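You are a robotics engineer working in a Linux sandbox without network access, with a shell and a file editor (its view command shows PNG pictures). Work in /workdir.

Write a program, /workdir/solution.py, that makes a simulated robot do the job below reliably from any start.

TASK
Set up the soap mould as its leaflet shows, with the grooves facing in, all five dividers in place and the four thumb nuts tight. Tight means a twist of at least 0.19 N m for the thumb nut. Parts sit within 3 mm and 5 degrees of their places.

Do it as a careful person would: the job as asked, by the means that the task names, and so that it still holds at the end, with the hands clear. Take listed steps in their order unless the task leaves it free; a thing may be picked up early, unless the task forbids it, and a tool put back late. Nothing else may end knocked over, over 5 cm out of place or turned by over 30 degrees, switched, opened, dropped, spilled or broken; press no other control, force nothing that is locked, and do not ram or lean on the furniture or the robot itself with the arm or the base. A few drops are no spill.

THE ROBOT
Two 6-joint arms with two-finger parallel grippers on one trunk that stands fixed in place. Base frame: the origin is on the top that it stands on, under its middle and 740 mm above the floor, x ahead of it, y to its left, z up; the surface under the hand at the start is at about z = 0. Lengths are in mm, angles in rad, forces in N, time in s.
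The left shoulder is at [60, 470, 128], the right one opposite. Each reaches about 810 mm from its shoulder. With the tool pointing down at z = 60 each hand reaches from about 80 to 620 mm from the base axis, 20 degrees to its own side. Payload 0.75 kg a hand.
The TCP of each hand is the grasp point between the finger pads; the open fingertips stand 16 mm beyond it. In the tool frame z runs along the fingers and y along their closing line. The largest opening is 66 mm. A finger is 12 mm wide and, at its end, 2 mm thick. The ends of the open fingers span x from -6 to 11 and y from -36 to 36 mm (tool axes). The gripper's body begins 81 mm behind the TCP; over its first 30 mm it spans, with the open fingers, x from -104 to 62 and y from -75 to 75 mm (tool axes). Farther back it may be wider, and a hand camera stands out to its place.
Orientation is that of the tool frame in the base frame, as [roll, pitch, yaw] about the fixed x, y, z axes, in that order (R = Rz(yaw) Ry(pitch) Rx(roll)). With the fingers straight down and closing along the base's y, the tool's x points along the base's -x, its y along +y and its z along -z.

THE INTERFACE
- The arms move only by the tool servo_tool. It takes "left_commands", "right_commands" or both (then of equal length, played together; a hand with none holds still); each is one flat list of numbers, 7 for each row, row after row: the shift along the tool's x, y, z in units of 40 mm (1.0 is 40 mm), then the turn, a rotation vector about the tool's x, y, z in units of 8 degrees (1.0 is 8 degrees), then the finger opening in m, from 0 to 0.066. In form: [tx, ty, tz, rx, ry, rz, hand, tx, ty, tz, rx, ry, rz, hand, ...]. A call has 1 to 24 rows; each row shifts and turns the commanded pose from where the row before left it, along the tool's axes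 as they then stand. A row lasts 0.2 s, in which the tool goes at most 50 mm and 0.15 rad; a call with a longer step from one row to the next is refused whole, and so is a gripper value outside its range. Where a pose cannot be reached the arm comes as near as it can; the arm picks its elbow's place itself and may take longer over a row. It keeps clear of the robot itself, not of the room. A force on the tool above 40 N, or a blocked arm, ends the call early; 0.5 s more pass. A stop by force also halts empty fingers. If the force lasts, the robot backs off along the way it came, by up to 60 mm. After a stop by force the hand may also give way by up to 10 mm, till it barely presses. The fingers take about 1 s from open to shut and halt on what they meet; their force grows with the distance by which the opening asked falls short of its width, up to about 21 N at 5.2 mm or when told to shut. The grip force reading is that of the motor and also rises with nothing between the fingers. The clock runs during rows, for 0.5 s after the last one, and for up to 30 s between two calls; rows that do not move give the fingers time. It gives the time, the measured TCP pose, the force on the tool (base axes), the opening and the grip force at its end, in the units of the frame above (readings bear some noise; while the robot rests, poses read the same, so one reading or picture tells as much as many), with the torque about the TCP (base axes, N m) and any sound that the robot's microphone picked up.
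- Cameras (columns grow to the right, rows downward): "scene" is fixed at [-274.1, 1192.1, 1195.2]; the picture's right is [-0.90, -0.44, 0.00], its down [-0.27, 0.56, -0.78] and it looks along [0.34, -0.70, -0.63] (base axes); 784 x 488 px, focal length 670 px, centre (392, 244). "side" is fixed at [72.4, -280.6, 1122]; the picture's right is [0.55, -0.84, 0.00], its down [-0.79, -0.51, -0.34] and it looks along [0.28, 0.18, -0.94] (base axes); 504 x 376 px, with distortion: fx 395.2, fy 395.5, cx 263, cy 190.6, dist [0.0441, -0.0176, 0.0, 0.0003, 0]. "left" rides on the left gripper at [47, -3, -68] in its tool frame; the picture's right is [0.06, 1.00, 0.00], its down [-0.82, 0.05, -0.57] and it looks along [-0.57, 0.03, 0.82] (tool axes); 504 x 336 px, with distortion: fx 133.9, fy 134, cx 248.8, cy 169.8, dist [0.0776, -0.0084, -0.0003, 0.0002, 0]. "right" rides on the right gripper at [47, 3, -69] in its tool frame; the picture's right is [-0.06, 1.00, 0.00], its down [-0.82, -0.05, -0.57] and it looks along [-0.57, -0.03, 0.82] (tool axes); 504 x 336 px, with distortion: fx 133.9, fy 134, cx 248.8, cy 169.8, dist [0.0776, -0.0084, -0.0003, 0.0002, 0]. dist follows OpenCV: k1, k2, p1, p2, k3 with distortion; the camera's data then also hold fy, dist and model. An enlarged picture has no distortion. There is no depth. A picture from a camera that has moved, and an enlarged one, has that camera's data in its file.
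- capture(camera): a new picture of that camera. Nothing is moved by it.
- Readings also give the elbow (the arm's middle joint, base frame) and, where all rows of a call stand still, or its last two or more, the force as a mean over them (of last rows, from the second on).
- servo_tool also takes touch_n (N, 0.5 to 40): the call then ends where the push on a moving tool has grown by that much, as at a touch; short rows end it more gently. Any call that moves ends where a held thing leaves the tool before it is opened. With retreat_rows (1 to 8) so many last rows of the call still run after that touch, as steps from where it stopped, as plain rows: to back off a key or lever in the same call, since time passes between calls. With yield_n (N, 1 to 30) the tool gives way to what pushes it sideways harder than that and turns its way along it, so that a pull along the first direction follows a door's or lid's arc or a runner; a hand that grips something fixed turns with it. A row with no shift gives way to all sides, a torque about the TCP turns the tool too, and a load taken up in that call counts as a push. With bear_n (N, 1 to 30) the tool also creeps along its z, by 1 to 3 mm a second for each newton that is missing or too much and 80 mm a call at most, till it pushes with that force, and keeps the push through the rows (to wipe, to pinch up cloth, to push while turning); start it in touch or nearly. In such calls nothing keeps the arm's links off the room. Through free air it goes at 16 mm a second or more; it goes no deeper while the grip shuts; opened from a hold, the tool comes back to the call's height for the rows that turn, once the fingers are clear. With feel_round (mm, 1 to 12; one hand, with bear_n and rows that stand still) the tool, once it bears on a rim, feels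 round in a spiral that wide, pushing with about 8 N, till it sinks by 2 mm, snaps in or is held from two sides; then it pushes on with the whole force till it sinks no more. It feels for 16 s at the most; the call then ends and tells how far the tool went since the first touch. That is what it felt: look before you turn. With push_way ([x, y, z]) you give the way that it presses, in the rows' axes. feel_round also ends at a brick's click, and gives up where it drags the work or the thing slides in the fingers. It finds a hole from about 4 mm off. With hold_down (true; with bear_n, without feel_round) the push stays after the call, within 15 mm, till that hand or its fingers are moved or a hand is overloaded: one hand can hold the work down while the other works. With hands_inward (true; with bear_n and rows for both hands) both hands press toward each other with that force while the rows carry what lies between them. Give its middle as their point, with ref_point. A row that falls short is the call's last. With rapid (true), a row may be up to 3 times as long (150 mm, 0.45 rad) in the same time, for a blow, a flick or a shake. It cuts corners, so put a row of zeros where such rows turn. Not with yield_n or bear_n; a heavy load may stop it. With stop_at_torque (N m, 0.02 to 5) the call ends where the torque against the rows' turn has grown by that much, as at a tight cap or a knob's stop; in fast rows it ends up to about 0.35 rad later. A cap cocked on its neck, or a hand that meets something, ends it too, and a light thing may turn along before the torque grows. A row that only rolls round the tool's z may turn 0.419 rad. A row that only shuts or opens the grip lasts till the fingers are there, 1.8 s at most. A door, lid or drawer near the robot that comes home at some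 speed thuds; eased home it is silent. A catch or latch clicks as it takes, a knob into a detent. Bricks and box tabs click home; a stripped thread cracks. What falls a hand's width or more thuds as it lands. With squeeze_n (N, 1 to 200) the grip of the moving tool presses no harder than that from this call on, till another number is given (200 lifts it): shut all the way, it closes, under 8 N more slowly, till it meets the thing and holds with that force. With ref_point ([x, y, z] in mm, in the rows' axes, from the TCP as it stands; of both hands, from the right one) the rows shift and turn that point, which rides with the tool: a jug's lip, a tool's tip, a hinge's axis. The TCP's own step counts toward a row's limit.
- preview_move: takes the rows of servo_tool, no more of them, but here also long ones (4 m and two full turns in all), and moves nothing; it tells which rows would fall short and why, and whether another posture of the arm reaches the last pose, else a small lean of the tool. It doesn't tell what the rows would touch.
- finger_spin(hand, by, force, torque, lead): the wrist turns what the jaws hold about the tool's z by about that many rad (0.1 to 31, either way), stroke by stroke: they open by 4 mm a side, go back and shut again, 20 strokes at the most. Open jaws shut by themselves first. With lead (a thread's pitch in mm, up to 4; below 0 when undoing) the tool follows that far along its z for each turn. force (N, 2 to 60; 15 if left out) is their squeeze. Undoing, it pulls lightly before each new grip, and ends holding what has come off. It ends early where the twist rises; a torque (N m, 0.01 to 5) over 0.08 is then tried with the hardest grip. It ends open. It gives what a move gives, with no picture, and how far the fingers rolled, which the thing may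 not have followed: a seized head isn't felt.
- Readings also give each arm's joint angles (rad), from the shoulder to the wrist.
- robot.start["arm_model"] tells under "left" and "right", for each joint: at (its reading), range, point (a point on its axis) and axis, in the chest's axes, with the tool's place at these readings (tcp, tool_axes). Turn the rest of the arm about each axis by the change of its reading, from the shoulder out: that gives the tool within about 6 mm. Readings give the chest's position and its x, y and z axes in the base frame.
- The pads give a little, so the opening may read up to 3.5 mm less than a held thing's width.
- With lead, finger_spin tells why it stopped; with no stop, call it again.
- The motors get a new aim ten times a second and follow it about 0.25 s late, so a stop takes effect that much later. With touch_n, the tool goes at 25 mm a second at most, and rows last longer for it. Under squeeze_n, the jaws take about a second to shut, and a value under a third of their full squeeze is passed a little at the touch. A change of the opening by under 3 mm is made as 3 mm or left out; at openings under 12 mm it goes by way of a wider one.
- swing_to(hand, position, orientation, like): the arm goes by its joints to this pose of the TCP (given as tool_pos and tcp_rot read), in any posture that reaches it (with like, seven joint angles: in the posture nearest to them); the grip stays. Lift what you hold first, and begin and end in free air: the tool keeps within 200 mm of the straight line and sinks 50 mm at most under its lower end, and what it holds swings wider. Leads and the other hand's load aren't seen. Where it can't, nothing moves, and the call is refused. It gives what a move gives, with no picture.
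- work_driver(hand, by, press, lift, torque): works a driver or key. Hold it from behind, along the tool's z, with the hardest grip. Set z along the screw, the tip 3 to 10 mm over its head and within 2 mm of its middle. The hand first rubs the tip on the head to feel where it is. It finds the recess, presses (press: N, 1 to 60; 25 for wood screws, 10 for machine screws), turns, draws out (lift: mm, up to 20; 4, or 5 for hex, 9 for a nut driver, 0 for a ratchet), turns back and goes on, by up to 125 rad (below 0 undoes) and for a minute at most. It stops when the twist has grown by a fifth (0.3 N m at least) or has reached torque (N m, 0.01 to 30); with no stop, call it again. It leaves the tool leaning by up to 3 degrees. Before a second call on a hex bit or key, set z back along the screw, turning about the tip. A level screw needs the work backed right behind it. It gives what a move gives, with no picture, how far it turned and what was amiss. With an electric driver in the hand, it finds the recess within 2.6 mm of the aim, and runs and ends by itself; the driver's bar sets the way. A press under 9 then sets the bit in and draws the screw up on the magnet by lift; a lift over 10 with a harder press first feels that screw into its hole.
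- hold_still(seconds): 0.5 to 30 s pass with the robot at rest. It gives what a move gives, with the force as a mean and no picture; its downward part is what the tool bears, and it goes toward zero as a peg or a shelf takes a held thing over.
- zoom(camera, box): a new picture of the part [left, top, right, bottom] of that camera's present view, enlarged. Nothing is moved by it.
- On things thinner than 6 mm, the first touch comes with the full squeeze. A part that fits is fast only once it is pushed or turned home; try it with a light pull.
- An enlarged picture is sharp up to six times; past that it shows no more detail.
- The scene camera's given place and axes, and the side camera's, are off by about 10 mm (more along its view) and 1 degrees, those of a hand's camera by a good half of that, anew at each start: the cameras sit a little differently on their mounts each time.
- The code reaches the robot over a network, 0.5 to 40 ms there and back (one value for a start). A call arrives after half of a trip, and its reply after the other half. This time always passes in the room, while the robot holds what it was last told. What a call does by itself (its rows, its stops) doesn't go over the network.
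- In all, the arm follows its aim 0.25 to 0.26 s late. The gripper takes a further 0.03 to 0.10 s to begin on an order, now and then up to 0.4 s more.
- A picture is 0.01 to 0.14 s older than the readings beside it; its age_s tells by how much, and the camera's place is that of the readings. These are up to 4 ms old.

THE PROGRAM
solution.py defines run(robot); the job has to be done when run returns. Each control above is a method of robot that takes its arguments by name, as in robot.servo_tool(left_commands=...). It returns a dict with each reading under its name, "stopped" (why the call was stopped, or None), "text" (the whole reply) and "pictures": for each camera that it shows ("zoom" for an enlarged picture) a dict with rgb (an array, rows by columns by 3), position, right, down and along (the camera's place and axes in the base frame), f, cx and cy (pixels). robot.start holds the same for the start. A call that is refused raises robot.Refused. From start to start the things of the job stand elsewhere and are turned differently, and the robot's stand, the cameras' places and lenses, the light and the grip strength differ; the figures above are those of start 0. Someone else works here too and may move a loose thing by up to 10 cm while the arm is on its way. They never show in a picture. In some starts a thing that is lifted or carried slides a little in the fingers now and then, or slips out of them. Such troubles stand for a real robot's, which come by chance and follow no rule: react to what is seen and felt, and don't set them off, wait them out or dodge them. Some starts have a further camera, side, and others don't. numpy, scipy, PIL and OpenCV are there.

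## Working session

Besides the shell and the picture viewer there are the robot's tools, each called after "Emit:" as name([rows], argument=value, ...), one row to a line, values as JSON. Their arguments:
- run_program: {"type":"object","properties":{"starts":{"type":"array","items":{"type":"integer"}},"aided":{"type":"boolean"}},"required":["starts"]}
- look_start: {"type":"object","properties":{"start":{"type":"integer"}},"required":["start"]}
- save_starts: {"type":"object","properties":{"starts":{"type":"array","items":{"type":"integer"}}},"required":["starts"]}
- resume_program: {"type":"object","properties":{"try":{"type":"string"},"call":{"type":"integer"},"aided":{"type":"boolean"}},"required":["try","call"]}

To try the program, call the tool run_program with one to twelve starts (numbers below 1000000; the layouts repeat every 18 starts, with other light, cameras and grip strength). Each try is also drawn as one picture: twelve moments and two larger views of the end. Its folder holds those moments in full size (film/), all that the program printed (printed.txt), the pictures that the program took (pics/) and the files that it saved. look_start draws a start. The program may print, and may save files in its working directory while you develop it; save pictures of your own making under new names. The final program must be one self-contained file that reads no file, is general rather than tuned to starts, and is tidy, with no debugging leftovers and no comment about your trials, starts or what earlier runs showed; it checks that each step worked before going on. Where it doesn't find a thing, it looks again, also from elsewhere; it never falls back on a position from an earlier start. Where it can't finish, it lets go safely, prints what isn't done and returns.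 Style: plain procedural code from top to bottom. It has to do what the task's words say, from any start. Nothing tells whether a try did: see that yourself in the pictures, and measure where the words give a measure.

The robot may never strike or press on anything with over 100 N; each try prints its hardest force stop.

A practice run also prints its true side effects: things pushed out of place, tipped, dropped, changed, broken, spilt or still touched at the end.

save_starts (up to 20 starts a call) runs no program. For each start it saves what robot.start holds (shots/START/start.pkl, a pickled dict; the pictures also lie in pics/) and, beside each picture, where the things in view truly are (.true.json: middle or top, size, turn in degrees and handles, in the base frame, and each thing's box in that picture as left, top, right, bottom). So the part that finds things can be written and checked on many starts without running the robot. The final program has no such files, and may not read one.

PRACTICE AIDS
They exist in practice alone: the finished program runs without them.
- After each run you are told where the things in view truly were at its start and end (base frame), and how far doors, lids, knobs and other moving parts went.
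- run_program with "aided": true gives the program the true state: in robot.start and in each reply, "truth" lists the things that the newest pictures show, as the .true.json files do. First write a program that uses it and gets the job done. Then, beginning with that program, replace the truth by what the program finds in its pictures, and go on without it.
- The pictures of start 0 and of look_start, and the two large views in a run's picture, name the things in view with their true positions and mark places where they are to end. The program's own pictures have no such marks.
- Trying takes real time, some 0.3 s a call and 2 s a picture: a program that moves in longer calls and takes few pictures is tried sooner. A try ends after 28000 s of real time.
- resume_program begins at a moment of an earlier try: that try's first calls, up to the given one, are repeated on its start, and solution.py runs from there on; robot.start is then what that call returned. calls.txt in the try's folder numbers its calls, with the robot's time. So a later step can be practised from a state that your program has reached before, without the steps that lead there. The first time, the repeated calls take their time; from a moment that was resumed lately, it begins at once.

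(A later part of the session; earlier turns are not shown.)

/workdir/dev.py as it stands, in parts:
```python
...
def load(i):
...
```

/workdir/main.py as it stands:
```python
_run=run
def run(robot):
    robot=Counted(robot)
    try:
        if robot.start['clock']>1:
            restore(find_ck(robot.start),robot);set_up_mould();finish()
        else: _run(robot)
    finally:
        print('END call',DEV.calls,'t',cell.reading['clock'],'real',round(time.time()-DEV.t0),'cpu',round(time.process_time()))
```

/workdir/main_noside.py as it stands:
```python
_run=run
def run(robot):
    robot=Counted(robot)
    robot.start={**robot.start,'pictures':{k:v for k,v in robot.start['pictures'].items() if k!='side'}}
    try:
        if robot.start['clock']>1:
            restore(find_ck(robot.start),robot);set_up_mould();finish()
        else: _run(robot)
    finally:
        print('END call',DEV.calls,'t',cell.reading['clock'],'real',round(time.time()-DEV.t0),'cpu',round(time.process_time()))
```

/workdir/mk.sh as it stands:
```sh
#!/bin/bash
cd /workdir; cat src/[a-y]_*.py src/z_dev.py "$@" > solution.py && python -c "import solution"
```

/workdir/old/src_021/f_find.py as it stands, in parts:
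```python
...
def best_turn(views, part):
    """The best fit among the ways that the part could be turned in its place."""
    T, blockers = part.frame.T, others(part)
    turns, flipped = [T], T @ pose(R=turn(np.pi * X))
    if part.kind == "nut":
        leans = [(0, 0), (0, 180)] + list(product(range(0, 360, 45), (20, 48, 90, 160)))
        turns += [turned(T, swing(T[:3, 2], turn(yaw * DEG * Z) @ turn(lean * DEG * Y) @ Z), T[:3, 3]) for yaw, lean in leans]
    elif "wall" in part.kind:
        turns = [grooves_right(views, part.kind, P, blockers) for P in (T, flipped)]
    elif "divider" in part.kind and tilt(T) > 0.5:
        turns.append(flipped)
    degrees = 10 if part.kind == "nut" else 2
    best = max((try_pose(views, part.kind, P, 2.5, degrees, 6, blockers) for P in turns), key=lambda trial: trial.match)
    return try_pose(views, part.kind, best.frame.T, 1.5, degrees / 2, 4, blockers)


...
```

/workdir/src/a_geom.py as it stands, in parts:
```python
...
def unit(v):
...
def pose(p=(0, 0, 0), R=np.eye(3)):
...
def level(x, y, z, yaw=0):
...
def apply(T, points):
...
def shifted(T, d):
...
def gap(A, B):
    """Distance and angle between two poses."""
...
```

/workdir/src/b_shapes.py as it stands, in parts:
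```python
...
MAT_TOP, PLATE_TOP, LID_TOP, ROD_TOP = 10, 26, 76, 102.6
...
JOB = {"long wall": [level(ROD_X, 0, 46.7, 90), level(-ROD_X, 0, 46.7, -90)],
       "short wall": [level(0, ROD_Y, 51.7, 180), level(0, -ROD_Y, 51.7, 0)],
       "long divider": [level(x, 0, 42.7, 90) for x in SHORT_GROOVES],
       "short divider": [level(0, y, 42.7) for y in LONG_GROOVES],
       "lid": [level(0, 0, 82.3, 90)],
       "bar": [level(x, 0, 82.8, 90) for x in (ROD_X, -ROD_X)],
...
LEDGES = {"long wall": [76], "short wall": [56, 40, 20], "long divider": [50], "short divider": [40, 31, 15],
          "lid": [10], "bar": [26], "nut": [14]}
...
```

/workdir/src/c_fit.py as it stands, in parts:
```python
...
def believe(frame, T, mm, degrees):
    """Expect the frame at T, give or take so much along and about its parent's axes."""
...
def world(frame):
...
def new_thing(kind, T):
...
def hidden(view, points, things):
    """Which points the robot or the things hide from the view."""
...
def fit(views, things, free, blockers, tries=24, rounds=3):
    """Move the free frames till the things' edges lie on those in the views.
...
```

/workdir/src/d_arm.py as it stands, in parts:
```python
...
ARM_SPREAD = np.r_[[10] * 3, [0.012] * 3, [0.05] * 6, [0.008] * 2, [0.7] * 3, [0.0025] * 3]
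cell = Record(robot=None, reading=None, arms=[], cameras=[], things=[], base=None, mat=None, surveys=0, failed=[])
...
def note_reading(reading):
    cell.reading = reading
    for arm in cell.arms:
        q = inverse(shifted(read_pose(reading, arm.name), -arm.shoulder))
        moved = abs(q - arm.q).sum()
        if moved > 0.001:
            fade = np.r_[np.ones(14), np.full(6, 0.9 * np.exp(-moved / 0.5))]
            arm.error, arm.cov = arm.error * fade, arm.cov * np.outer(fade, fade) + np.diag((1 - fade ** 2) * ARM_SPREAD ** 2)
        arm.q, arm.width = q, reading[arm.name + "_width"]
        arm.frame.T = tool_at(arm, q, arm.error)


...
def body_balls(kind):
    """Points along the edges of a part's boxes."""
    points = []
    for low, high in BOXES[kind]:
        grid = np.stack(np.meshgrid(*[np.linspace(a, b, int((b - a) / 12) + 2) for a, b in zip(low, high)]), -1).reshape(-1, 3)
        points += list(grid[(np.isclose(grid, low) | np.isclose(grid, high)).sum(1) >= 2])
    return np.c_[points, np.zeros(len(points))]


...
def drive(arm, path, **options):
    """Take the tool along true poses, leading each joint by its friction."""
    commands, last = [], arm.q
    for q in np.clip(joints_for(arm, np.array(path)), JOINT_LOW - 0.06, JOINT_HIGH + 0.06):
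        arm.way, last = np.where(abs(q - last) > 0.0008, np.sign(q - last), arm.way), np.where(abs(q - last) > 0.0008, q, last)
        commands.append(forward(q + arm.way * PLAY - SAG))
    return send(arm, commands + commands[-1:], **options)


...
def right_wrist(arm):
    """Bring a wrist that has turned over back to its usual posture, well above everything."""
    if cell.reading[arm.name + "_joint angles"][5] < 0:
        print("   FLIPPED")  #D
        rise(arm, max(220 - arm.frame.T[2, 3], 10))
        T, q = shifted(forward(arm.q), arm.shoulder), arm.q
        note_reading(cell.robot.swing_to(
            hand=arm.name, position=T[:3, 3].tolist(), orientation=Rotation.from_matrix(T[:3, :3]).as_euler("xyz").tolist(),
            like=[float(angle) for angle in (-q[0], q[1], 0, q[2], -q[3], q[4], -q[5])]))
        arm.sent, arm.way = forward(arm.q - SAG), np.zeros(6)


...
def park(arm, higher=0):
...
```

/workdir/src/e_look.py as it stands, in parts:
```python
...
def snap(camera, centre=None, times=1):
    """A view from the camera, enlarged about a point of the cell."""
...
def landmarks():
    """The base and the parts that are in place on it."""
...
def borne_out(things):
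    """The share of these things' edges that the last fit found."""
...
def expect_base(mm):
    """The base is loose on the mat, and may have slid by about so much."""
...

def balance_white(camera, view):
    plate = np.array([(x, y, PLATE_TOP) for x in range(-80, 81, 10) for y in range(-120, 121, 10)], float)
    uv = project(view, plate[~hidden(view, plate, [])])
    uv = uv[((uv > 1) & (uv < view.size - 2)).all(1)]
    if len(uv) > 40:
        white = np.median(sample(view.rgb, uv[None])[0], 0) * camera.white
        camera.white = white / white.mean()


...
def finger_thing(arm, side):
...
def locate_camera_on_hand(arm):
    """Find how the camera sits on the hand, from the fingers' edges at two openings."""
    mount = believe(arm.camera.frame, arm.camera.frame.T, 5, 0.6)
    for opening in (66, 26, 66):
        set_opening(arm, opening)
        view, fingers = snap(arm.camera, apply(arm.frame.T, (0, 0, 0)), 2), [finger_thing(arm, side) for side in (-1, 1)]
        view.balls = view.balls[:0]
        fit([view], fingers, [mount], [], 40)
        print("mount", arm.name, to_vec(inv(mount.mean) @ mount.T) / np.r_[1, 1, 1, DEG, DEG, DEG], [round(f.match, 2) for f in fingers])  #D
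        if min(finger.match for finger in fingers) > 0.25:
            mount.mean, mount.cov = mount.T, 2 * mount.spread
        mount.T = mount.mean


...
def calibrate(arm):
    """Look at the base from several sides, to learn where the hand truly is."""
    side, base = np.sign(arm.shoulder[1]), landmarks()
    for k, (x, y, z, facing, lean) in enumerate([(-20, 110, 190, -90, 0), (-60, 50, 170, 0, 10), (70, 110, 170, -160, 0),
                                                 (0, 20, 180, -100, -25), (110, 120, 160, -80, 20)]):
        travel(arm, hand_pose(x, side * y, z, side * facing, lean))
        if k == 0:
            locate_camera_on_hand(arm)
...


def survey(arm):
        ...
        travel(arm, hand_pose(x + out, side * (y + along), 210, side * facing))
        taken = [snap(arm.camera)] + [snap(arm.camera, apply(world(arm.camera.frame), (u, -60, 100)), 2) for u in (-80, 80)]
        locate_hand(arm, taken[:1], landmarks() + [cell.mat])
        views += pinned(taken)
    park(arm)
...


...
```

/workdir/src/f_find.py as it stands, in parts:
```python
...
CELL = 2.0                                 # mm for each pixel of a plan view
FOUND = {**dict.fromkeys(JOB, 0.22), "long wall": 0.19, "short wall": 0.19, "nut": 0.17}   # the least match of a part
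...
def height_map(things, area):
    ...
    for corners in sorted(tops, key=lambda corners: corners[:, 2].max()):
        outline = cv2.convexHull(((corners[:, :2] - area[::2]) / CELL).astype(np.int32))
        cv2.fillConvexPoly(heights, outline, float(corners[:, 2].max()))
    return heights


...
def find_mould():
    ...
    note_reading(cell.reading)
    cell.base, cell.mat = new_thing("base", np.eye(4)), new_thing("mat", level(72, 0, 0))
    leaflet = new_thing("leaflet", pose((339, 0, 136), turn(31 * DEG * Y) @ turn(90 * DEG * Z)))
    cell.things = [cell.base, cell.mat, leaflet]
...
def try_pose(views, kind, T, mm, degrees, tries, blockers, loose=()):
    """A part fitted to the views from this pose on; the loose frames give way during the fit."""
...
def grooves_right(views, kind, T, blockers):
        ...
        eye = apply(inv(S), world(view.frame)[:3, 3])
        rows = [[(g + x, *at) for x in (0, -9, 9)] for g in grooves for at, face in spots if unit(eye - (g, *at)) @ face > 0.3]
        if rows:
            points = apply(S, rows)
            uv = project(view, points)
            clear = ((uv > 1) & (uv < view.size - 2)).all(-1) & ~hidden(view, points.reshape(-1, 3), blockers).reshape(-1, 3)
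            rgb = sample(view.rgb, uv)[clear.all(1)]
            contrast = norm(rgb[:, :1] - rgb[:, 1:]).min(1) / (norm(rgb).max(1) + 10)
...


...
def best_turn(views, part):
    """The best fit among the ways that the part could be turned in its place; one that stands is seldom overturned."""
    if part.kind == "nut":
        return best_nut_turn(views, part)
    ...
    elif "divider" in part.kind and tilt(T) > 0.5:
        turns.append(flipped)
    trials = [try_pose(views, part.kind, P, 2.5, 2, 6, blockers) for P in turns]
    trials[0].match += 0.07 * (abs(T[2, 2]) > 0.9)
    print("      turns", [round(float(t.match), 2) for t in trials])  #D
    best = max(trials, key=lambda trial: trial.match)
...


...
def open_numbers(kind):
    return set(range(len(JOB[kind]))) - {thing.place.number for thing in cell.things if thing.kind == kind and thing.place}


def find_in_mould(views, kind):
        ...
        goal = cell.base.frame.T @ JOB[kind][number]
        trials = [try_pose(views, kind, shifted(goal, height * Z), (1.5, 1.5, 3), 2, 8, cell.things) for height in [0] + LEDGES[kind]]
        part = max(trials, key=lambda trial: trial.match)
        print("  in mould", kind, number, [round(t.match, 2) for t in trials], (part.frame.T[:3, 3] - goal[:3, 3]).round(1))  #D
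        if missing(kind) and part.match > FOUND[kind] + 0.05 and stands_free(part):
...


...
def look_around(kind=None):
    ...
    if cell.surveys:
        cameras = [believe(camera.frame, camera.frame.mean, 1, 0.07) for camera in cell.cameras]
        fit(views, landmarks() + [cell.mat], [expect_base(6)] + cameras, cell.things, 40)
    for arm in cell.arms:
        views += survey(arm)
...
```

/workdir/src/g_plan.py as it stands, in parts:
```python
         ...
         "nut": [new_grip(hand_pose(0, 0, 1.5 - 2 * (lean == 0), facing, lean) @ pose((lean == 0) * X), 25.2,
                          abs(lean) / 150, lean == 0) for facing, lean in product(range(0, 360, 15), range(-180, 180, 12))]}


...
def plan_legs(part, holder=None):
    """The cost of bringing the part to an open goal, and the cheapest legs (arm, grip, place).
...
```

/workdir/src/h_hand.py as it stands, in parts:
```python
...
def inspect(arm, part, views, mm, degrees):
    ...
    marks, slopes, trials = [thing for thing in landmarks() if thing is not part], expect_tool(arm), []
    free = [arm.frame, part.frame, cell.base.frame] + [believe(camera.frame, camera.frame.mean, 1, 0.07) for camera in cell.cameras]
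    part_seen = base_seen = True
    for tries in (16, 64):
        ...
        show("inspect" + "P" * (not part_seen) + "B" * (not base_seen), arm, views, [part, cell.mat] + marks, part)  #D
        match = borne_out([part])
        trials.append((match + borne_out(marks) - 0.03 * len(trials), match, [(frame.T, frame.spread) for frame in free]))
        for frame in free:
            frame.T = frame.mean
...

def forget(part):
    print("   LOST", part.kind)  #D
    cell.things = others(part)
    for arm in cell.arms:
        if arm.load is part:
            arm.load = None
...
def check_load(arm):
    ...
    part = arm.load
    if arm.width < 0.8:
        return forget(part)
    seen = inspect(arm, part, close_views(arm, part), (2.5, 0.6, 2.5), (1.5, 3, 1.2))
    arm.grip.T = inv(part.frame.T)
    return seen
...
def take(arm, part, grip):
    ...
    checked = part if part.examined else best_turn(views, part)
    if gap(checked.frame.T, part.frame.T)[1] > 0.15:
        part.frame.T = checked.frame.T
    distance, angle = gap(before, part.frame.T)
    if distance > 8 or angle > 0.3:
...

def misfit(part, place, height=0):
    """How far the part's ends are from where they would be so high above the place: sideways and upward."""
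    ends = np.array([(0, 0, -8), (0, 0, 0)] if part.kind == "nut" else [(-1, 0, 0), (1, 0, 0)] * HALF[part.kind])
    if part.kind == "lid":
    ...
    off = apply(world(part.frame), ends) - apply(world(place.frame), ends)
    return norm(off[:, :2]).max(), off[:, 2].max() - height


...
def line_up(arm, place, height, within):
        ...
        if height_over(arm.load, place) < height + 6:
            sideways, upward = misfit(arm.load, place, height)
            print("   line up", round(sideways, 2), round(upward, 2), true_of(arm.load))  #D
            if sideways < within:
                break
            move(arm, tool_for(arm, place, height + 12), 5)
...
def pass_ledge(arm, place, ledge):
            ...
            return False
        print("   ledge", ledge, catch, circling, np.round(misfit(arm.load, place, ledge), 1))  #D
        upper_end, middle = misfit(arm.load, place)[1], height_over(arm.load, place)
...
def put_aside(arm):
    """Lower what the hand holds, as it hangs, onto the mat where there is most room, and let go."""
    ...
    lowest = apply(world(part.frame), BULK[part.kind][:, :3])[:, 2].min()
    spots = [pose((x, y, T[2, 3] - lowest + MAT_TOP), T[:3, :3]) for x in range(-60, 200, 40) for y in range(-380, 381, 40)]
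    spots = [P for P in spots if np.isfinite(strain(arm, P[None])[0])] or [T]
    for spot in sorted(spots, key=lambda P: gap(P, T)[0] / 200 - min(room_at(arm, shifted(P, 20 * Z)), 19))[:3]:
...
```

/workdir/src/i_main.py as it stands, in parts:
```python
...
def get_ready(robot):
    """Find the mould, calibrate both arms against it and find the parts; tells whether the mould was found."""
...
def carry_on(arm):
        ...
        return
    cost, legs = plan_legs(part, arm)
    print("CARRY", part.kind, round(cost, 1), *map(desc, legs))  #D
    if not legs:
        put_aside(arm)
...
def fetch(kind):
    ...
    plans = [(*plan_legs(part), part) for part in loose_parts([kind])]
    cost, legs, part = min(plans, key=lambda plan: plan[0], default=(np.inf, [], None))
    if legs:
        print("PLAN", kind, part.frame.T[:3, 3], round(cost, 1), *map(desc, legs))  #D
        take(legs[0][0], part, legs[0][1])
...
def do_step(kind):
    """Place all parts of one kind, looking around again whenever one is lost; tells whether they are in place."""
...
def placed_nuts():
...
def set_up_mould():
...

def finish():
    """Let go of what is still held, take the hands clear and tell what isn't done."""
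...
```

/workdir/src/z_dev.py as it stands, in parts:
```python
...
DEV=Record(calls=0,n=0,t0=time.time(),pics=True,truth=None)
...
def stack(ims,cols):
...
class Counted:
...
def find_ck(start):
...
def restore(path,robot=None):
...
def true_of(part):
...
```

```bash
cd /workdir; ls start0 start0/pics; python - <<'EOF'
import json
d=json.load(open('shots/0/pics/000_side.true.json'))
print(d.keys())
for k,v in d.items():
    if k!='things': print(k,v)
for t in d['things']: print(t)
EOF
ls runs/028_start53 runs/028_start53/film; cat runs/028_start53/printed.txt | head; tail -5 runs/028_start53/calls.txt | cut -c1-200
```

```text
start0:
pics

start0/pics:
000_left.json
000_left.png
000_right.json
000_right.png
000_scene.json
000_scene.png
000_side.json
000_side.png
dict_keys(['time_s', 'things'])
time_s 0.0
{'name': 'long mould wall', 'centre': [460.0, -105.0, 30.0], 'size': [244.0, 16.0, 40.0], 'yaw': -90.0, 'tilt': 0, 'foot_top_z': [10.0, 50.0], 'box': [252, 165, 300, 195]}
{'name': 'short mould wall', 'centre': [226.0, -274.0, 35.0], 'size': [166.0, 16.0, 50.0], 'yaw': -174.0, 'tilt': 0, 'foot_top_z': [10.0, 60.0], 'box': [279, 260, 312, 317]}
{'name': 'long divider', 'centre': [460.0, -405.0, 26.0], 'size': [222.0, 4.0, 32.0], 'yaw': -90.0, 'tilt': 0, 'foot_top_z': [10.0, 42.0], 'box': [343, 219, 417, 264]}
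{'name': 'clamp bar', 'centre': [441.0, 156.0, 16.0], 'size': [244.0, 16.0, 12.0], 'yaw': -87.0, 'tilt': 0, 'foot_top_z': [10.0, 22.0], 'box': [211, 151, 247, 172]}
{'name': 'long mould wall', 'centre': [518.0, -105.0, 30.0], 'size': [244.0, 16.0, 40.0], 'yaw': 90.0, 'tilt': 0, 'foot_top_z': [10.0, 50.0], 'box': [262, 150, 331, 197]}
{'name': 'short mould wall', 'centre': [236.0, -576.0, 8.0], 'size': [166.0, 16.0, 50.0], 'yaw': -175.0, 'tilt': 90, 'foot_top_z': [0.0, 16.0], 'box': [378, 319, 419, 387]}
{'name': 'long divider', 'centre': [518.0, -405.0, 26.0], 'size': [222.0, 4.0, 32.0], 'yaw': -90.0, 'tilt': 0, 'foot_top_z': [10.0, 42.0], 'box': [352, 202, 426, 247]}
{'name': 'clamp bar', 'centre': [379.0, 307.0, 16.0], 'size': [244.0, 16.0, 12.0], 'yaw': 89.0, 'tilt': 0, 'foot_top_z': [10.0, 22.0], 'box': [162, 144, 190, 163]}
{'name': 'short divider', 'centre': [310.0, -395.0, 26.0], 'size': [144.0, 4.0, 32.0], 'yaw': 0.0, 'tilt': 0, 'foot_top_z': [10.0, 42.0], 'box': [348, 262, 365, 289]}
{'name': 'short divider', 'centre': [310.0, -447.0, 26.0], 'size': [144.0, 4.0, 32.0], 'yaw': 0.0, 'tilt': 0, 'foot_top_z': [10.0, 42.0], 'box': [355, 272, 382, 320]}
{'name': 'short divider', 'centre': [310.0, -499.0, 26.0], 'size': [144.0, 4.0, 32.0], 'yaw': 0.0, 'tilt': 0, 'foot_top_z': [10.0, 42.0], 'box': [370, 283, 399, 332]}
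{'name': 'mould lid', 'centre': [260.0, 225.0, 32.0], 'size': [210.0, 166.0, 43.0], 'yaw': 88.0, 'tilt': 0, 'foot_top_z': [10.0, 53.0], 'box': [113, 146, 204, 226]}
{'name': 'thumb nut', 'centre': [519.0, 295.0, 18.0], 'size': [26.0, 26.0, 16.0], 'yaw': 31.0, 'tilt': 0, 'foot_top_z': [10.0, 26.0]}
{'name': 'thumb nut', 'centre': [308.0, 71.0, 18.0], 'size': [26.0, 26.0, 16.0], 'yaw': -155.0, 'tilt': 0, 'foot_top_z': [10.0, 26.0], 'box': [205, 194, 214, 203]}
{'name': 'thumb nut', 'centre': [233.0, 78.0, 18.0], 'size': [26.0, 26.0, 16.0], 'yaw': -133.0, 'tilt': 0, 'foot_top_z': [10.0, 26.0], 'box': [188, 213, 198, 223]}
{'name': 'thumb nut', 'centre': [518.0, 54.0, 18.0], 'size': [26.0, 26.0, 16.0], 'yaw': 85.0, 'tilt': 0, 'foot_top_z': [10.0, 26.0], 'box': [250, 144, 258, 152]}
runs/028_start53:
calls.txt
ck_1070.pkl
ck_1085.pkl
ck_1199.pkl
ck_1214.pkl
ck_1233.pkl
ck_1246.pkl
ck_1259.pkl
ck_128.pkl
ck_1388.pkl
ck_1404.pkl
ck_142.pkl
ck_1423.pkl
ck_1439.pkl
ck_1452.pkl
ck_1572.pkl
ck_180.pkl
ck_196.pkl
ck_247.pkl
ck_262.pkl
ck_288.pkl
ck_331.pkl
ck_348.pkl
ck_379.pkl
ck_393.pkl
ck_435.pkl
ck_449.pkl
ck_496.pkl
ck_510.pkl
ck_552.pkl
ck_566.pkl
ck_608.pkl
ck_622.pkl
ck_665.pkl
ck_682.pkl
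ck_688.pkl
ck_730.pkl
ck_744.pkl
ck_780.pkl
ck_795.pkl
ck_846.pkl
ck_861.pkl
ck_890.pkl
ck_90.pkl
ck_902.pkl
ck_912.pkl
ck_922.pkl
ck_933.pkl
ck_946.pkl
film
film.png
log.txt
o
pics
printed.txt
solution.py

runs/028_start53/film:
00_0s.png
01_58s.png
02_106s.png
03_214s.png
04_344s.png
05_540s.png
06_748s.png
07_974s.png
08_1207s.png
09_1494s.png
10_1843s.png
11_2236s.png
1799 2232.1 s zoom
1800 2232.1 s zoom
1801 2232.1 s zoom
1802 2232.1 s zoom
1803 2236.5 s servo_tool
```

View /workdir/start0/pics/000_side.png

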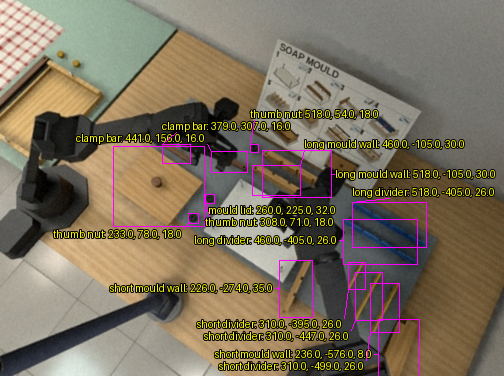

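```bash
cd /workdir; python - <<'EOF'
import re
def sub(f,a,b):
    s=open(f).read();assert s.count(a)==1,(f,a,s.count(a));open(f,'w').write(s.replace(a,b))
sub('src/h_hand.py','(2.5, 0.6, 2.5), (1.5, 3, 1.2))','(1.2, 0.6, 2.5), (1.5, 3, 1.2))')
sub('src/f_find.py','''    """The best fit among the ways that the part could be turned in its place; one that stands is seldom overturned."""
''','''    """The best fit among the ways that the part could be turned in its place.

    One that stands is seldom overturned; one that slopes may lie farther along its length than it seemed.
    """
''')
sub('src/f_find.py','''        turns.append(flipped)
''','''        turns.append(flipped)
    if abs(T[2, 0]) > 0.07 and part.match > FOUND[part.kind]:
        turns += [turns[0] @ pose(shift * X) for shift in range(-40, 41, 10) if shift]
''')
sub('src/h_hand.py','''    if gap(checked.frame.T, part.frame.T)[1] > 0.15:
        part.frame.T = checked.frame.T
''','''    distance, angle = gap(checked.frame.T, part.frame.T)
    if distance > 6 or angle > 0.15:
        part.frame.T = checked.frame.T
''')
EOF
cat > main_step.py <<'EOF'
def run(robot):
    robot=Counted(robot)
    d=restore(find_ck(robot.start),robot)
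    try:
        do_step(next(k for k in JOB if open_numbers(k)))
    finally:
        print('END call',DEV.calls,'t',cell.reading['clock'],'real',round(time.time()-DEV.t0),'cpu',round(time.process_time()))
EOF
./mk.sh main_step.py
```

```text
(no output)
```

Emit:
resume_program(try="runs/028_start48", call=451, aided=true)

```text
start 48: the program ran to its end; ended at 712 s after 132 calls; force stops 0; side effects: none; picture: runs/029_start48/film.png
truly, at the start (base frame, mm): long mould wall middle [460.0, -5.0, 30.0], turned -90.0 degrees; short mould wall middle [275.0, -184.0, 35.0], turned -1.0 degrees; long divider middle [460.0, -305.0, 26.0], turned -90.0 degrees; clamp bar middle [437.0, 316.0, 16.0], turned 93.0 degrees; long mould wall middle [522.0, 18.0, 30.0], turned -103.0 degrees; short mould wall middle [303.0, -233.0, 35.0], turned 0.0 degrees; long divider middle [518.0, -305.0, 26.0], turned -90.0 degrees; clamp bar middle [475.0, 290.0, 16.0], turned -90.0 degrees; short divider middle [310.0, -295.0, 26.0], turned 0.0 degrees; short divider middle [310.0, -347.0, 26.0], turned 0.0 degrees; short divider middle [310.0, -399.0, 26.0], turned 0.0 degrees; mould lid middle [272.0, 307.0, 32.0], turned 101.0 degrees; thumb nut middle [523.0, 431.0, 18.0], turned 8.0 degrees; thumb nut middle [530.0, 320.0, 18.0], turned -90.0 degrees; thumb nut middle [580.0, 281.0, 8.0], turned 98.0 degrees; thumb nut middle [530.0, 200.0, 18.0], turned -90.0 degrees
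truly, at the end (base frame, mm): long mould wall middle [237.0, -5.0, 47.0], turned -90.0 degrees; short mould wall middle [313.0, 110.0, 52.0], turned 180.0 degrees; long divider middle [290.0, -4.0, 43.0], turned -91.0 degrees; clamp bar middle [437.0, 316.0, 16.0], turned 93.0 degrees; long mould wall middle [388.0, -5.0, 47.0], turned 90.0 degrees; short mould wall middle [312.0, -120.0, 52.0], turned 0.0 degrees; long divider middle [336.0, -4.0, 43.0], turned -90.0 degrees; clamp bar middle [475.0, 290.0, 16.0], turned -90.0 degrees; short divider middle [310.0, -295.0, 26.0], turned 0.0 degrees; short divider middle [310.0, -347.0, 26.0], turned 0.0 degrees; short divider middle [310.0, -399.0, 26.0], turned 0.0 degrees; mould lid middle [272.0, 307.0, 32.0], turned 100.0 degrees; thumb nut middle [523.0, 431.0, 18.0], turned 8.0 degrees; thumb nut middle [530.0, 320.0, 18.0], turned -90.0 degrees; thumb nut middle [580.0, 281.0, 8.0], turned 98.0 degrees; thumb nut middle [530.0, 200.0, 18.0], turned -90.0 degrees
```

```bash
cd /workdir; grep -v -E "^\[[0-9]+ c[0-9]+\] hand|travel|  move " runs/029_start48/log.txt | sed -E 's/(mat|base|lid|long wall|short wall):[0-9.]+\/[0-9]+ //g' | cut -c1-170 | head -70
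```

```text
RESUME ['/workdir/runs/028_start48/ck_451.pkl', '572.2', '274.6', '428.4', '211.9', '272.3', '-446.0', '212.8'] [572.2, 274.7, 428.3, 212.0, 272.3, -445.6, 212.7]
PLAN long divider [-13.76 -18.54  43.37] 0.2 l[x14 l0]>goal(-23,0,43 y90 t0)
[78 c457] inspect long divider:0.03/486 left d[-0.2 -0.6  0.6 -0.1 -0.2 -0. ] part d[-0.2  5.1  0.3  0.5  0.1 -0.9]
[79 c457] inspectP long divider:0.59/362 left d[-0.2 -0.6  0.6 -0.1 -0.2 -0. ] part d[ -6.3  10.1  16.3   6.2 -10.7   8.4]
      turns [0.67, 0.58, 0.61, 0.66, 0.59, 0.6, 0.59, 0.64, 0.57]
   CHANGED 20.200348112154174 0.2617930438931734 truth [-23.   8.  68.] y-90 t13 est-truth [ -1.5 -31.2  -8.2] y90.3 t12.0
CHECKPOINT long divider call 458 t 582.8 real 910 cpu 3
PLAN long divider [ 205.57 -300.52   26.17] 0.2 r[x-14 l0]>goal(23,-0,43 y90 t0)
[80 c466] inspect long divider:0.51/513 right d[ 0.3  0.3  0.1 -0.  -0.  -0.1] part d[-0.  -0.4  0.5  0.2 -0.1  0. ]
      turns [0.57]
[81 c469] inspect long divider:0.53/239 right d[ 0.3  0.1  0.  -0.1  0.   0. ] part d[ 0.   0.2 -0.1  0.3  0.  -0.1]
   at grip [ 0.3 -0.5 -1.2 -0.2  0.1  0.1] truth [ 205. -300.   26.] y-90 t0 est-truth [ 0.8 -0.5  0.6] y90.0 t0.7
   closed 2.6 32.9
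CHECKPOINT long divider call 474 t 606.3 real 952 cpu 4
[82 c478] inspect long divider:0.61/514 right d[ 0.4  0.3 -0.5 -0.1  0.  -0. ] part d[-0.6 -0.2  0.1 -0.4 -0.  -0.1]
CARRY long divider 0.1 r[x-13 l0]>goal(23,-0,43 y90 t0)
[83 c483] inspect long divider:0.60/500 right d[ 0.2 -0.8  0.7 -0.6 -0.4  0.1] part d[ 0.   0.1  0.5  0.2 -0.3 -0. ]
[84 c489] inspect long divider:0.60/500 right d[ 0.3  0.   0.3 -0.4 -0.1  0.1] part d[ 0.1  0.   0.1  0.1  0.  -0. ]
   line up 1.42 -0.6 truth [23.  1. 96.] y-90 t0 est-truth [ 0.5 -0.4 -0. ] y89.5 t0.2
[85 c496] inspect long divider:0.61/502 right d[ 0.3 -0.4  0.2 -0.3 -0.1  0.1] part d[-0.   0.   0.   0.   0.1 -0. ]
   line up 1.35 1.34 truth [23.  1. 98.] y-90 t0 est-truth [0.2 0.1 0. ] y89.7 t0.4
[86 c503] inspect long divider:0.60/501 right d[ 0.2 -0.3  0.3 -0.2 -0.2 -0. ] part d[ 0.1  0.   0.   0.  -0.1  0. ]
   line up 0.2 1.27 truth [23.  0. 98.] y-90 t0 est-truth [-0.1  0.1 -0.2] y89.8 t0.2
      lower 44 [-0.2 -1.6 -2.2] [-4.8, -9.0, -1.3]
[87 c509] inspect long divider:0.60/492 right d[ 0.4 -0.1  0.2 -0.2 -0.1 -0.1] part d[ 0.2 -0.1  0.  -0.3  0.   0.1]
   ledge 50 50 1.2 [ 1.2 -7.9]
      lower -2 [0.7 0.3 2.5] [-4.8, -5.3, 4.7]
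[88 c517] inspect long divider:0.59/462 right d[ 0.4 -0.6  0.5 -0.5 -0.1  0. ] part d[ 0.2  0.1 -0.6 -1.   0.7 -0.2]
   left 1.1 0.3 truth [23.  1. 43.] y-90 t0 est-truth [ 0.6 -0.5 -0.3] y89.6 t0.8
CHECKPOINT long divider call 518 t 647.5 real 1083 cpu 8
PLAN long divider [-24.48 -23.21  59.84] 0.2 r[x-14 l0]>goal(-23,0,43 y90 t0)
[89 c525] inspect long divider:0.47/494 right d[-0.8 -0.5  1.6 -0.5 -0.2 -0. ] part d[-1.1 -0.8 -0.8 -1.7 -2.8 -0.3]
      turns [0.57, 0.53, 0.56, 0.42, 0.52, 0.5, 0.53, 0.59, 0.43]
   CHANGED 30.010499051254573 0.10543829876385756 truth [-23.   7.  68.] y-90 t13 est-truth [ 0.3 -1.  -1.5] y89.8 t13.3
CHECKPOINT long divider call 526 t 659.6 real 1100 cpu 10
PLAN long divider [-22.74   5.99  66.55] 0.2 r[x-14 l0]>goal(-23,1,43 y90 t0)
[90 c531] inspect long divider:0.61/505 right d[-0.4 -0.3  0.4 -0.3 -0.2 -0.2] part d[ 1.4  0.2  0.4 -0.8 -0.3  0.2]
      turns [0.68, 0.54, 0.53, 0.53, 0.54, 0.51, 0.51, 0.49, 0.47]
[91 c534] inspect long divider:0.71/244 right d[-0.3  0.1  0.3 -0.1  0.1  0. ] part d[ 0.2 -0.1  0.1  0.1  0.  -0.1]
   at grip [ 0.2  0.4  0.9 -0.3  0.1 -0.1] truth [-23.   7.  68.] y-90 t13 est-truth [ 0.2  0.4 -0.6] y89.8 t13.6
   closed 2.6 33.6
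CHECKPOINT long divider call 539 t 671.9 real 1127 cpu 11
[92 c543] inspect long divider:0.49/513 right d[-0.8 -0.1  1.1 -0.2 -0.1 -0.2] part d[-0.8  0.   0.7 -0.1  0.1 -0.1]
CARRY long divider 0.1 r[x-14 l0]>goal(-24,0,43 y90 t0)
[93 c548] inspect long divider:0.51/504 right d[-0.9 -0.1  0.4 -0.4 -0.2 -0.1] part d[ 0.   0.  -0.1 -0.   0.1  0. ]
[94 c554] inspect long divider:0.52/502 right d[-0.5 -0.1  0.4 -0.1 -0.1 -0.1] part d[ 0.1 -0.  -0.1  0.  -0.   0. ]
   line up 1.38 -1.16 truth [-25.   0.  96.] y-90 t0 est-truth [ 0.   0.5 -0.7] y89.9 t0.3
[95 c561] inspect long divider:0.54/501 right d[-0.6 -0.2  0.2 -0.2 -0.1 -0.1] part d[ 0.  -0.  -0.  -0.2 -0.1 -0. ]
   line up 1.59 1.72 truth [-23.   1.  99.] y-90 t1 est-truth [ 0.   1.  -1.2] y90.2 t0.4
[96 c568] inspect long divider:0.54/503 right d[-0.6  0.   0.3 -0.1 -0.1 -0.1] part d[-0.  0.  0.  0.  0.  0.]
   line up 1.3 0.83 truth [-23.   1.  98.] y-90 t0 est-truth [ 0.   0.5 -0.7] y90.2 t0.2
      lower 44 [ 0.4 -1.6 -3.4] [-1.8, -4.2, -0.4]
[97 c574] inspect long divider:0.56/495 right d[-0.4 -0.2  0.2 -0.2 -0.1 -0.1] part d[ 0.   0.  -0.  -0.1  0.   0.3]
   ledge 50 50 1.2 [ 1.2 -8.8]
      lower -2 [0.3 0.1 1.5] [3.1, 4.9, 8.2]
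[98 c582] inspect long divider:0.61/444 right d[-0.7 -0.3  0.3 -0.4 -0.1 -0.1] part d[ 1.  -0.1 -0.5 -0.2 -0.3 -0. ]
   left 1.5 -0.3 truth [-23.   1.  43.] y-91 t0 est-truth [-0.   1.3 -1.3] y89.7 t0.7
CHECKPOINT long divider call 583 t 711.6 real 1260 cpu 18
END call 583 t 711.6 real 1260 cpu 18
```

```bash
cd /workdir; cp -r src old/src_029; python - <<'EOF'
def sub(f,a,b):
    s=open(f).read();assert s.count(a)==1,(f,a,s.count(a));open(f,'w').write(s.replace(a,b))
sub('src/h_hand.py','''def forget(part):
    print("   LOST", part.kind)  #D
''','''def forget(part):
    """Drop what is known of a part, so that it is looked for anew."""
    print("   LOST", part.kind)  #D
    print(f"A {part.kind} is not where it should be; looking for it again.")
''')
sub('src/h_hand.py','''    if arm.width < 0.8:
        return forget(part)
''','''    if arm.width < 0.8:
        print(f"A {part.kind} slipped out of the fingers.")
        return forget(part)
''')
sub('src/f_find.py','''    cell.base, cell.mat = new_thing("base", np.eye(4)), new_thing("mat", level(72, 0, 0))
''','''    # The mat lies under the base and the leaflet leans behind it; the fit below finds just where.
    cell.base, cell.mat = new_thing("base", np.eye(4)), new_thing("mat", level(72, 0, 0))
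''')
s=open('src/i_main.py').read()
s=s[:s.index('def finish():')]+'''def take_hands_clear():
    for arm in cell.arms:
        if arm.load:
            put_aside(arm)
        park(arm)


def report():
    undone = [f"{len(open_numbers(kind))} x {kind} not in place" for kind in JOB if open_numbers(kind)]
    undone += [f"a nut took only {nut.twist:.2f} N m" for nut in placed_nuts() if nut.twist < 0.19]
    print("Not done: " + "; ".join(undone) if undone else "The mould is set up.")
    print("Twists of the nuts, N m:", *(f"{nut.twist:.2f}" for nut in placed_nuts()))


def run(robot):
    try:
        if get_ready(robot):
            set_up_mould()
        else:
            print("The mould's base was not found.")
    except robot.Refused as refusal:
        print("A move was refused:", refusal)
    try:
        take_hands_clear()
    except robot.Refused as refusal:
        print("The hands could not be taken clear:", refusal)
    report()
'''
open('src/i_main.py','w').write(s)
EOF
sed -i 's/set_up_mould();finish()/set_up_mould();take_hands_clear();report()/' main.py main_noside.py
cat > fin.sh <<'EOF'
#!/bin/bash
cd /workdir; cat src/[a-y]_*.py | grep -v '#D$' > final.py && python -c "import final" && python v/lint.py final.py
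EOF
cat > v/lint.py <<'EOF'
import ast,sys,builtins,re
src=open(sys.argv[1]).read();tree=ast.parse(src)
top=set()
for n in tree.body:
    if isinstance(n,ast.FunctionDef): top.add(n.name)
    elif isinstance(n,(ast.Import,ast.ImportFrom)): top|={(a.asname or a.name) for a in n.names}
    elif isinstance(n,ast.Assign): top|={m.id for t in n.targets for m in ast.walk(t) if isinstance(m,ast.Name)}
loads={m.id for m in ast.walk(tree) if isinstance(m,ast.Name) and isinstance(m.ctx,ast.Load)}
print('unused top',top-loads-{'run'})
for n in tree.body:
    if isinstance(n,ast.FunctionDef):
        st={m.id for m in ast.walk(n) if isinstance(m,ast.Name) and isinstance(m.ctx,ast.Store)}|{a.arg for m in ast.walk(n) if isinstance(m,ast.arguments) for a in m.args+([m.kwarg] if m.kwarg else [])}|{m.name for m in ast.walk(n) if isinstance(m,(ast.FunctionDef,ast.ExceptHandler)) and m is not n}
        ld={m.id for m in ast.walk(n) if isinstance(m,ast.Name) and isinstance(m.ctx,ast.Load)}
        if st-ld-{'_'}: print(n.name,'unused',st-ld-{'_'})
        if ld-st-top-set(dir(builtins)): print(n.name,'UNDEFINED',ld-st-top-set(dir(builtins)))
        if st&top: print(n.name,'shadows',st&top)
for i,l in enumerate(src.split('\n'),1):
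    if len(l)>120: print('long',i,len(l),l.strip()[:60])
    if l!=l.rstrip(): print('trailing',i)
if re.search(r'\n\n\n\n',src): print('3 blank lines')
print(len(src.split('\n')),'lines')
EOF
chmod +x fin.sh; ./fin.sh
```

```text
unused top set()
height_map shadows {'outline'}
line_up unused {'upward'}
carry_on unused {'cost'}
fetch unused {'cost'}
long 553 126 arm.error, arm.cov = arm.error * fade, arm.cov * np.outer(fa
long 620 127 grid = np.stack(np.meshgrid(*[np.linspace(a, b, int((b - a) 
long 696 127 arm.way, last = np.where(abs(q - last) > 0.0008, np.sign(q -
long 735 124 hand=arm.name, position=T[:3, 3].tolist(), orientation=Rotat
long 862 121 view, fingers = snap(arm.camera, apply(arm.frame.T, (0, 0, 0
long 878 121 for k, (x, y, z, facing, lean) in enumerate([(-20, 110, 190,
long 895 124 taken = [snap(arm.camera)] + [snap(arm.camera, apply(world(a
long 1053 127 rows = [[(g + x, *at) for x in (0, -9, 9)] for g in grooves 
long 1057 125 clear = ((uv > 1) & (uv < view.size - 2)).all(-1) & ~hidden(
long 1126 123 return set(range(len(JOB[kind]))) - {thing.place.number for 
long 1133 134 trials = [try_pose(views, kind, shifted(goal, height * Z), (
long 1208 124 abs(lean) / 150, lean == 0) for facing, lean in product(rang
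long 1359 132 free = [arm.frame, part.frame, cell.base.frame] + [believe(c
long 1366 122 trials.append((match + borne_out(marks) - 0.03 * len(trials)
long 1655 124 spots = [pose((x, y, T[2, 3] - lowest + MAT_TOP), T[:3, :3])
1884 lines
```

```bash
cd /workdir; python - <<'EOF'
def sub(f,a,b):
    f='src/'+f;s=open(f).read();assert s.count(a)==1,(f,a,s.count(a));open(f,'w').write(s.replace(a,b))
sub('d_arm.py','''            arm.error, arm.cov = arm.error * fade, arm.cov * np.outer(fade, fade) + np.diag((1 - fade ** 2) * ARM_SPREAD ** 2)
''','''            arm.error = arm.error * fade
            arm.cov = arm.cov * np.outer(fade, fade) + np.diag((1 - fade ** 2) * ARM_SPREAD ** 2)
''')
sub('d_arm.py','''        grid = np.stack(np.meshgrid(*[np.linspace(a, b, int((b - a) / 12) + 2) for a, b in zip(low, high)]), -1).reshape(-1, 3)
''','''        ticks = [np.linspace(a, b, int((b - a) / 12) + 2) for a, b in zip(low, high)]
        grid = np.stack(np.meshgrid(*ticks), -1).reshape(-1, 3)
''')
sub('d_arm.py','''        arm.way, last = np.where(abs(q - last) > 0.0008, np.sign(q - last), arm.way), np.where(abs(q - last) > 0.0008, q, last)
''','''        moving = abs(q - last) > 0.0008
        arm.way, last = np.where(moving, np.sign(q - last), arm.way), np.where(moving, q, last)
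''')
sub('d_arm.py','''            hand=arm.name, position=T[:3, 3].tolist(), orientation=Rotation.from_matrix(T[:3, :3]).as_euler("xyz").tolist(),
''','''            hand=arm.name, position=T[:3, 3].tolist(),
            orientation=Rotation.from_matrix(T[:3, :3]).as_euler("xyz").tolist(),
''')
sub('e_look.py','''        view, fingers = snap(arm.camera, apply(arm.frame.T, (0, 0, 0)), 2), [finger_thing(arm, side) for side in (-1, 1)]
''','''        view, fingers = snap(arm.camera, arm.frame.T[:3, 3], 2), [finger_thing(arm, side) for side in (-1, 1)]
''')
sub('e_look.py','''    for k, (x, y, z, facing, lean) in enumerate([(-20, 110, 190, -90, 0), (-60, 50, 170, 0, 10), (70, 110, 170, -160, 0),
                                                 (0, 20, 180, -100, -25), (110, 120, 160, -80, 20)]):
''','''    viewpoints = [(-20, 110, 190, -90, 0), (-60, 50, 170, 0, 10), (70, 110, 170, -160, 0),
                  (0, 20, 180, -100, -25), (110, 120, 160, -80, 20)]
    for k, (x, y, z, facing, lean) in enumerate(viewpoints):
''')
sub('e_look.py','''        taken = [snap(arm.camera)] + [snap(arm.camera, apply(world(arm.camera.frame), (u, -60, 100)), 2) for u in (-80, 80)]
''','''        corners = apply(world(arm.camera.frame), [(-80, -60, 100), (80, -60, 100)])
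        taken = [snap(arm.camera)] + [snap(arm.camera, corner, 2) for corner in corners]
''')
sub('f_find.py','''        outline = cv2.convexHull(((corners[:, :2] - area[::2]) / CELL).astype(np.int32))
        cv2.fillConvexPoly(heights, outline, float(corners[:, 2].max()))
''','''        hull = cv2.convexHull(((corners[:, :2] - area[::2]) / CELL).astype(np.int32))
        cv2.fillConvexPoly(heights, hull, float(corners[:, 2].max()))
''')
sub('f_find.py','''        rows = [[(g + x, *at) for x in (0, -9, 9)] for g in grooves for at, face in spots if unit(eye - (g, *at)) @ face > 0.3]
''','''        rows = [[(g + x, *at) for x in (0, -9, 9)]
                for g in grooves for at, face in spots if unit(eye - (g, *at)) @ face > 0.3]
''')
sub('f_find.py','''            clear = ((uv > 1) & (uv < view.size - 2)).all(-1) & ~hidden(view, points.reshape(-1, 3), blockers).reshape(-1, 3)
''','''            clear = ((uv > 1) & (uv < view.size - 2)).all(-1)
            clear &= ~hidden(view, points.reshape(-1, 3), blockers).reshape(-1, 3)
''')
sub('f_find.py','''    return set(range(len(JOB[kind]))) - {thing.place.number for thing in cell.things if thing.kind == kind and thing.place}
''','''    taken = {thing.place.number for thing in cell.things if thing.kind == kind and thing.place}
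    return set(range(len(JOB[kind]))) - taken
''')
sub('f_find.py','''        trials = [try_pose(views, kind, shifted(goal, height * Z), (1.5, 1.5, 3), 2, 8, cell.things) for height in [0] + LEDGES[kind]]
''','''        trials = [try_pose(views, kind, shifted(goal, height * Z), (1.5, 1.5, 3), 2, 8, cell.things)
                  for height in [0] + LEDGES[kind]]
''')
sub('g_plan.py','''                          abs(lean) / 150, lean == 0) for facing, lean in product(range(0, 360, 15), range(-180, 180, 12))]}
''','''                          abs(lean) / 150, lean == 0)
                 for facing, lean in product(range(0, 360, 15), range(-180, 180, 12))]}
''')
sub('h_hand.py','''    free = [arm.frame, part.frame, cell.base.frame] + [believe(camera.frame, camera.frame.mean, 1, 0.07) for camera in cell.cameras]
''','''    free = [arm.frame, part.frame, cell.base.frame] + expect_cameras()
''')
sub('f_find.py','''        cameras = [believe(camera.frame, camera.frame.mean, 1, 0.07) for camera in cell.cameras]
        fit(views, landmarks() + [cell.mat], [expect_base(6)] + cameras, cell.things, 40)
''','''        fit(views, landmarks() + [cell.mat], [expect_base(6)] + expect_cameras(), cell.things, 40)
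''')
sub('e_look.py','''def balance_white(''','''def expect_cameras():
    """The frames of the fixed cameras, with the little play that their calibration leaves."""
    return [believe(camera.frame, camera.frame.mean, 1, 0.07) for camera in cell.cameras]


def balance_white(''')
sub('h_hand.py','''        match = borne_out([part])
        trials.append((match + borne_out(marks) - 0.03 * len(trials), match, [(frame.T, frame.spread) for frame in free]))
''','''        match, found = borne_out([part]), [(frame.T, frame.spread) for frame in free]
        trials.append((match + borne_out(marks) - 0.03 * len(trials), match, found))
''')
sub('h_hand.py','''    spots = [pose((x, y, T[2, 3] - lowest + MAT_TOP), T[:3, :3]) for x in range(-60, 200, 40) for y in range(-380, 381, 40)]
''','''    spots = [pose((x, y, T[2, 3] - lowest + MAT_TOP), T[:3, :3])
             for x in range(-60, 200, 40) for y in range(-380, 381, 40)]
''')
sub('h_hand.py','''            sideways, upward = misfit(arm.load, place, height)
            print("   line up", round(sideways, 2), round(upward, 2), true_of(arm.load))  #D
            if sideways < within:
''','''            print("   line up", *np.round(misfit(arm.load, place, height), 2), true_of(arm.load))  #D
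            if misfit(arm.load, place)[0] < within:
''')
sub('h_hand.py','''def misfit(part, place, height=0):
    """How far the part's ends are from where they would be so high above the place: sideways and upward."""
''','''def misfit(part, place):
    """How far the part's ends are from where they belong in this place: sideways and upward."""
''')
sub('h_hand.py','off[:, 2].max() - height\n','off[:, 2].max()\n')
sub('h_hand.py','*np.round(misfit(arm.load, place, height), 2)','*np.round(np.subtract(misfit(arm.load, place), (0, height)), 2)')
sub('h_hand.py','np.round(misfit(arm.load, place, ledge), 1)','np.round(np.subtract(misfit(arm.load, place), (0, ledge)), 1)')
sub('i_main.py','''    cost, legs = plan_legs(part, arm)
    print("CARRY", part.kind, round(cost, 1), *map(desc, legs))  #D
''','''    _, legs = plan_legs(part, arm)
    print("CARRY", part.kind, round(_, 1), *map(desc, legs))  #D
''')
sub('i_main.py','''    cost, legs, part = min(plans''','''    _, legs, part = min(plans''')
sub('i_main.py','''part.frame.T[:3, 3], round(cost, 1)''','''part.frame.T[:3, 3], round(_, 1)''')
EOF
grep -n "misfit(" src/*.py | grep -v "place)" ; ./fin.sh; grep -n -i -E "#D|debug|trial[^s_.]|start [0-9]|todo|open\(|pickle|truth" final.py; grep -n "print(" final.py; grep -n "#" final.py | grep -v -- "-----"
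```

```text
unused top set()
1899 lines
1008:    match, place, found = max(trials, key=lambda trial: trial[0])
1083:        trials.sort(key=lambda trial: (0.12 - trial.match) * trial.shown)
1084:        poses = [trial.frame.T for trial in trials[:10]]
1105:    best = max(trials, key=lambda trial: trial.match)
1149:        part = max(trials, key=lambda trial: trial.match)
1167:            for part in sorted(trials, key=lambda trial: -trial.match):
1185:        trial = try_pose(views, part.kind, part.frame.T, 1.5, 1.5, 4, others(part))
1387:    _, match, found = max(trials, key=lambda trial: trial[0])
1403:    print(f"A {part.kind} is not where it should be; looking for it again.")
1464:        print(f"A {part.kind} slipped out of the fingers.")
1882:    print("Not done: " + "; ".join(undone) if undone else "The mould is set up.")
1883:    print("Twists of the nuts, N m:", *(f"{nut.twist:.2f}" for nut in placed_nuts()))
1891:            print("The mould's base was not found.")
1893:        print("A move was refused:", refusal)
1897:        print("The hands could not be taken clear:", refusal)
97:# A shape has edge points (place, tangent, the normals of the two faces), round shafts whose
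98:# outline depends on the view, and boxes that stand for its bulk. A part's origin is its
99:# middle, with x along it and any grooves on its +y side.
237:# The leaflet's steps, with the places on the base where the parts of each kind end.
245:# The heights above its place at which a part can catch on a rod's tip or an edge.
248:THREAD = 6      # how high above its place a nut rests before it is turned
251:# Cameras and things hang on frames; a frame has a pose in its parent and a belief about it.
466:SPAN = 603                                        # farthest that the wrist is taken from the shoulder
467:SAG = np.array([0, 20, 11, 0, 0, 0]) / 1000       # how far the joints hang below their command
468:PLAY = np.array([4, 12, 4.5, 2.5, 1, 5]) / 1000   # how far friction makes them trail it
469:PAD = np.array([3.0, 0, 13])                      # where the fingers touch, in the tool frame
470:# An arm's errors: the pose of its stand, the zeros of its joints, the give of two of them, and a
471:# small remainder at the tool that holds only near the present pose.
578:# The robot is a set of balls (x, y, z, radius); the things are their boxes.
920:CELL = 2.0                                 # mm for each pixel of a plan view
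921:FOUND = {**dict.fromkeys(JOB, 0.22), "long wall": 0.19, "short wall": 0.19, "nut": 0.17}   # the least match of a part
922:TABLE = np.array([-260, 420, -620, 620])   # the area that is searched: x from, to, y from, to
1014:    # The mat lies under the base and the leaflet leans behind it; the fit below finds just where.
1194:# A part gets to its goal in legs. Each leg is one arm with one grip, and ends at the goal,
1195:# on a free spot where the part can stand, or in the air where the other hand takes it.
1683:TIGHT = 0.21    # N m; the 0.19 that is asked for, and a margin for the reading's noise
1684:SNUG = 0.12     # N m; a nut that takes this much is down on its bar
1685:STROKE = 2.7    # how far the wrist turns to either side
```

```bash
cd /workdir; sed -i -E 's/\btrials\b/guesses/g; s/\btrial\b/guess/g' src/[a-y]_*.py; ./fin.sh; ./mk.sh main.py; cp final.py solution.py; cp final.py old/final_030.py; cp -r src old/src_030
```

```text
unused top set()
1899 lines
```

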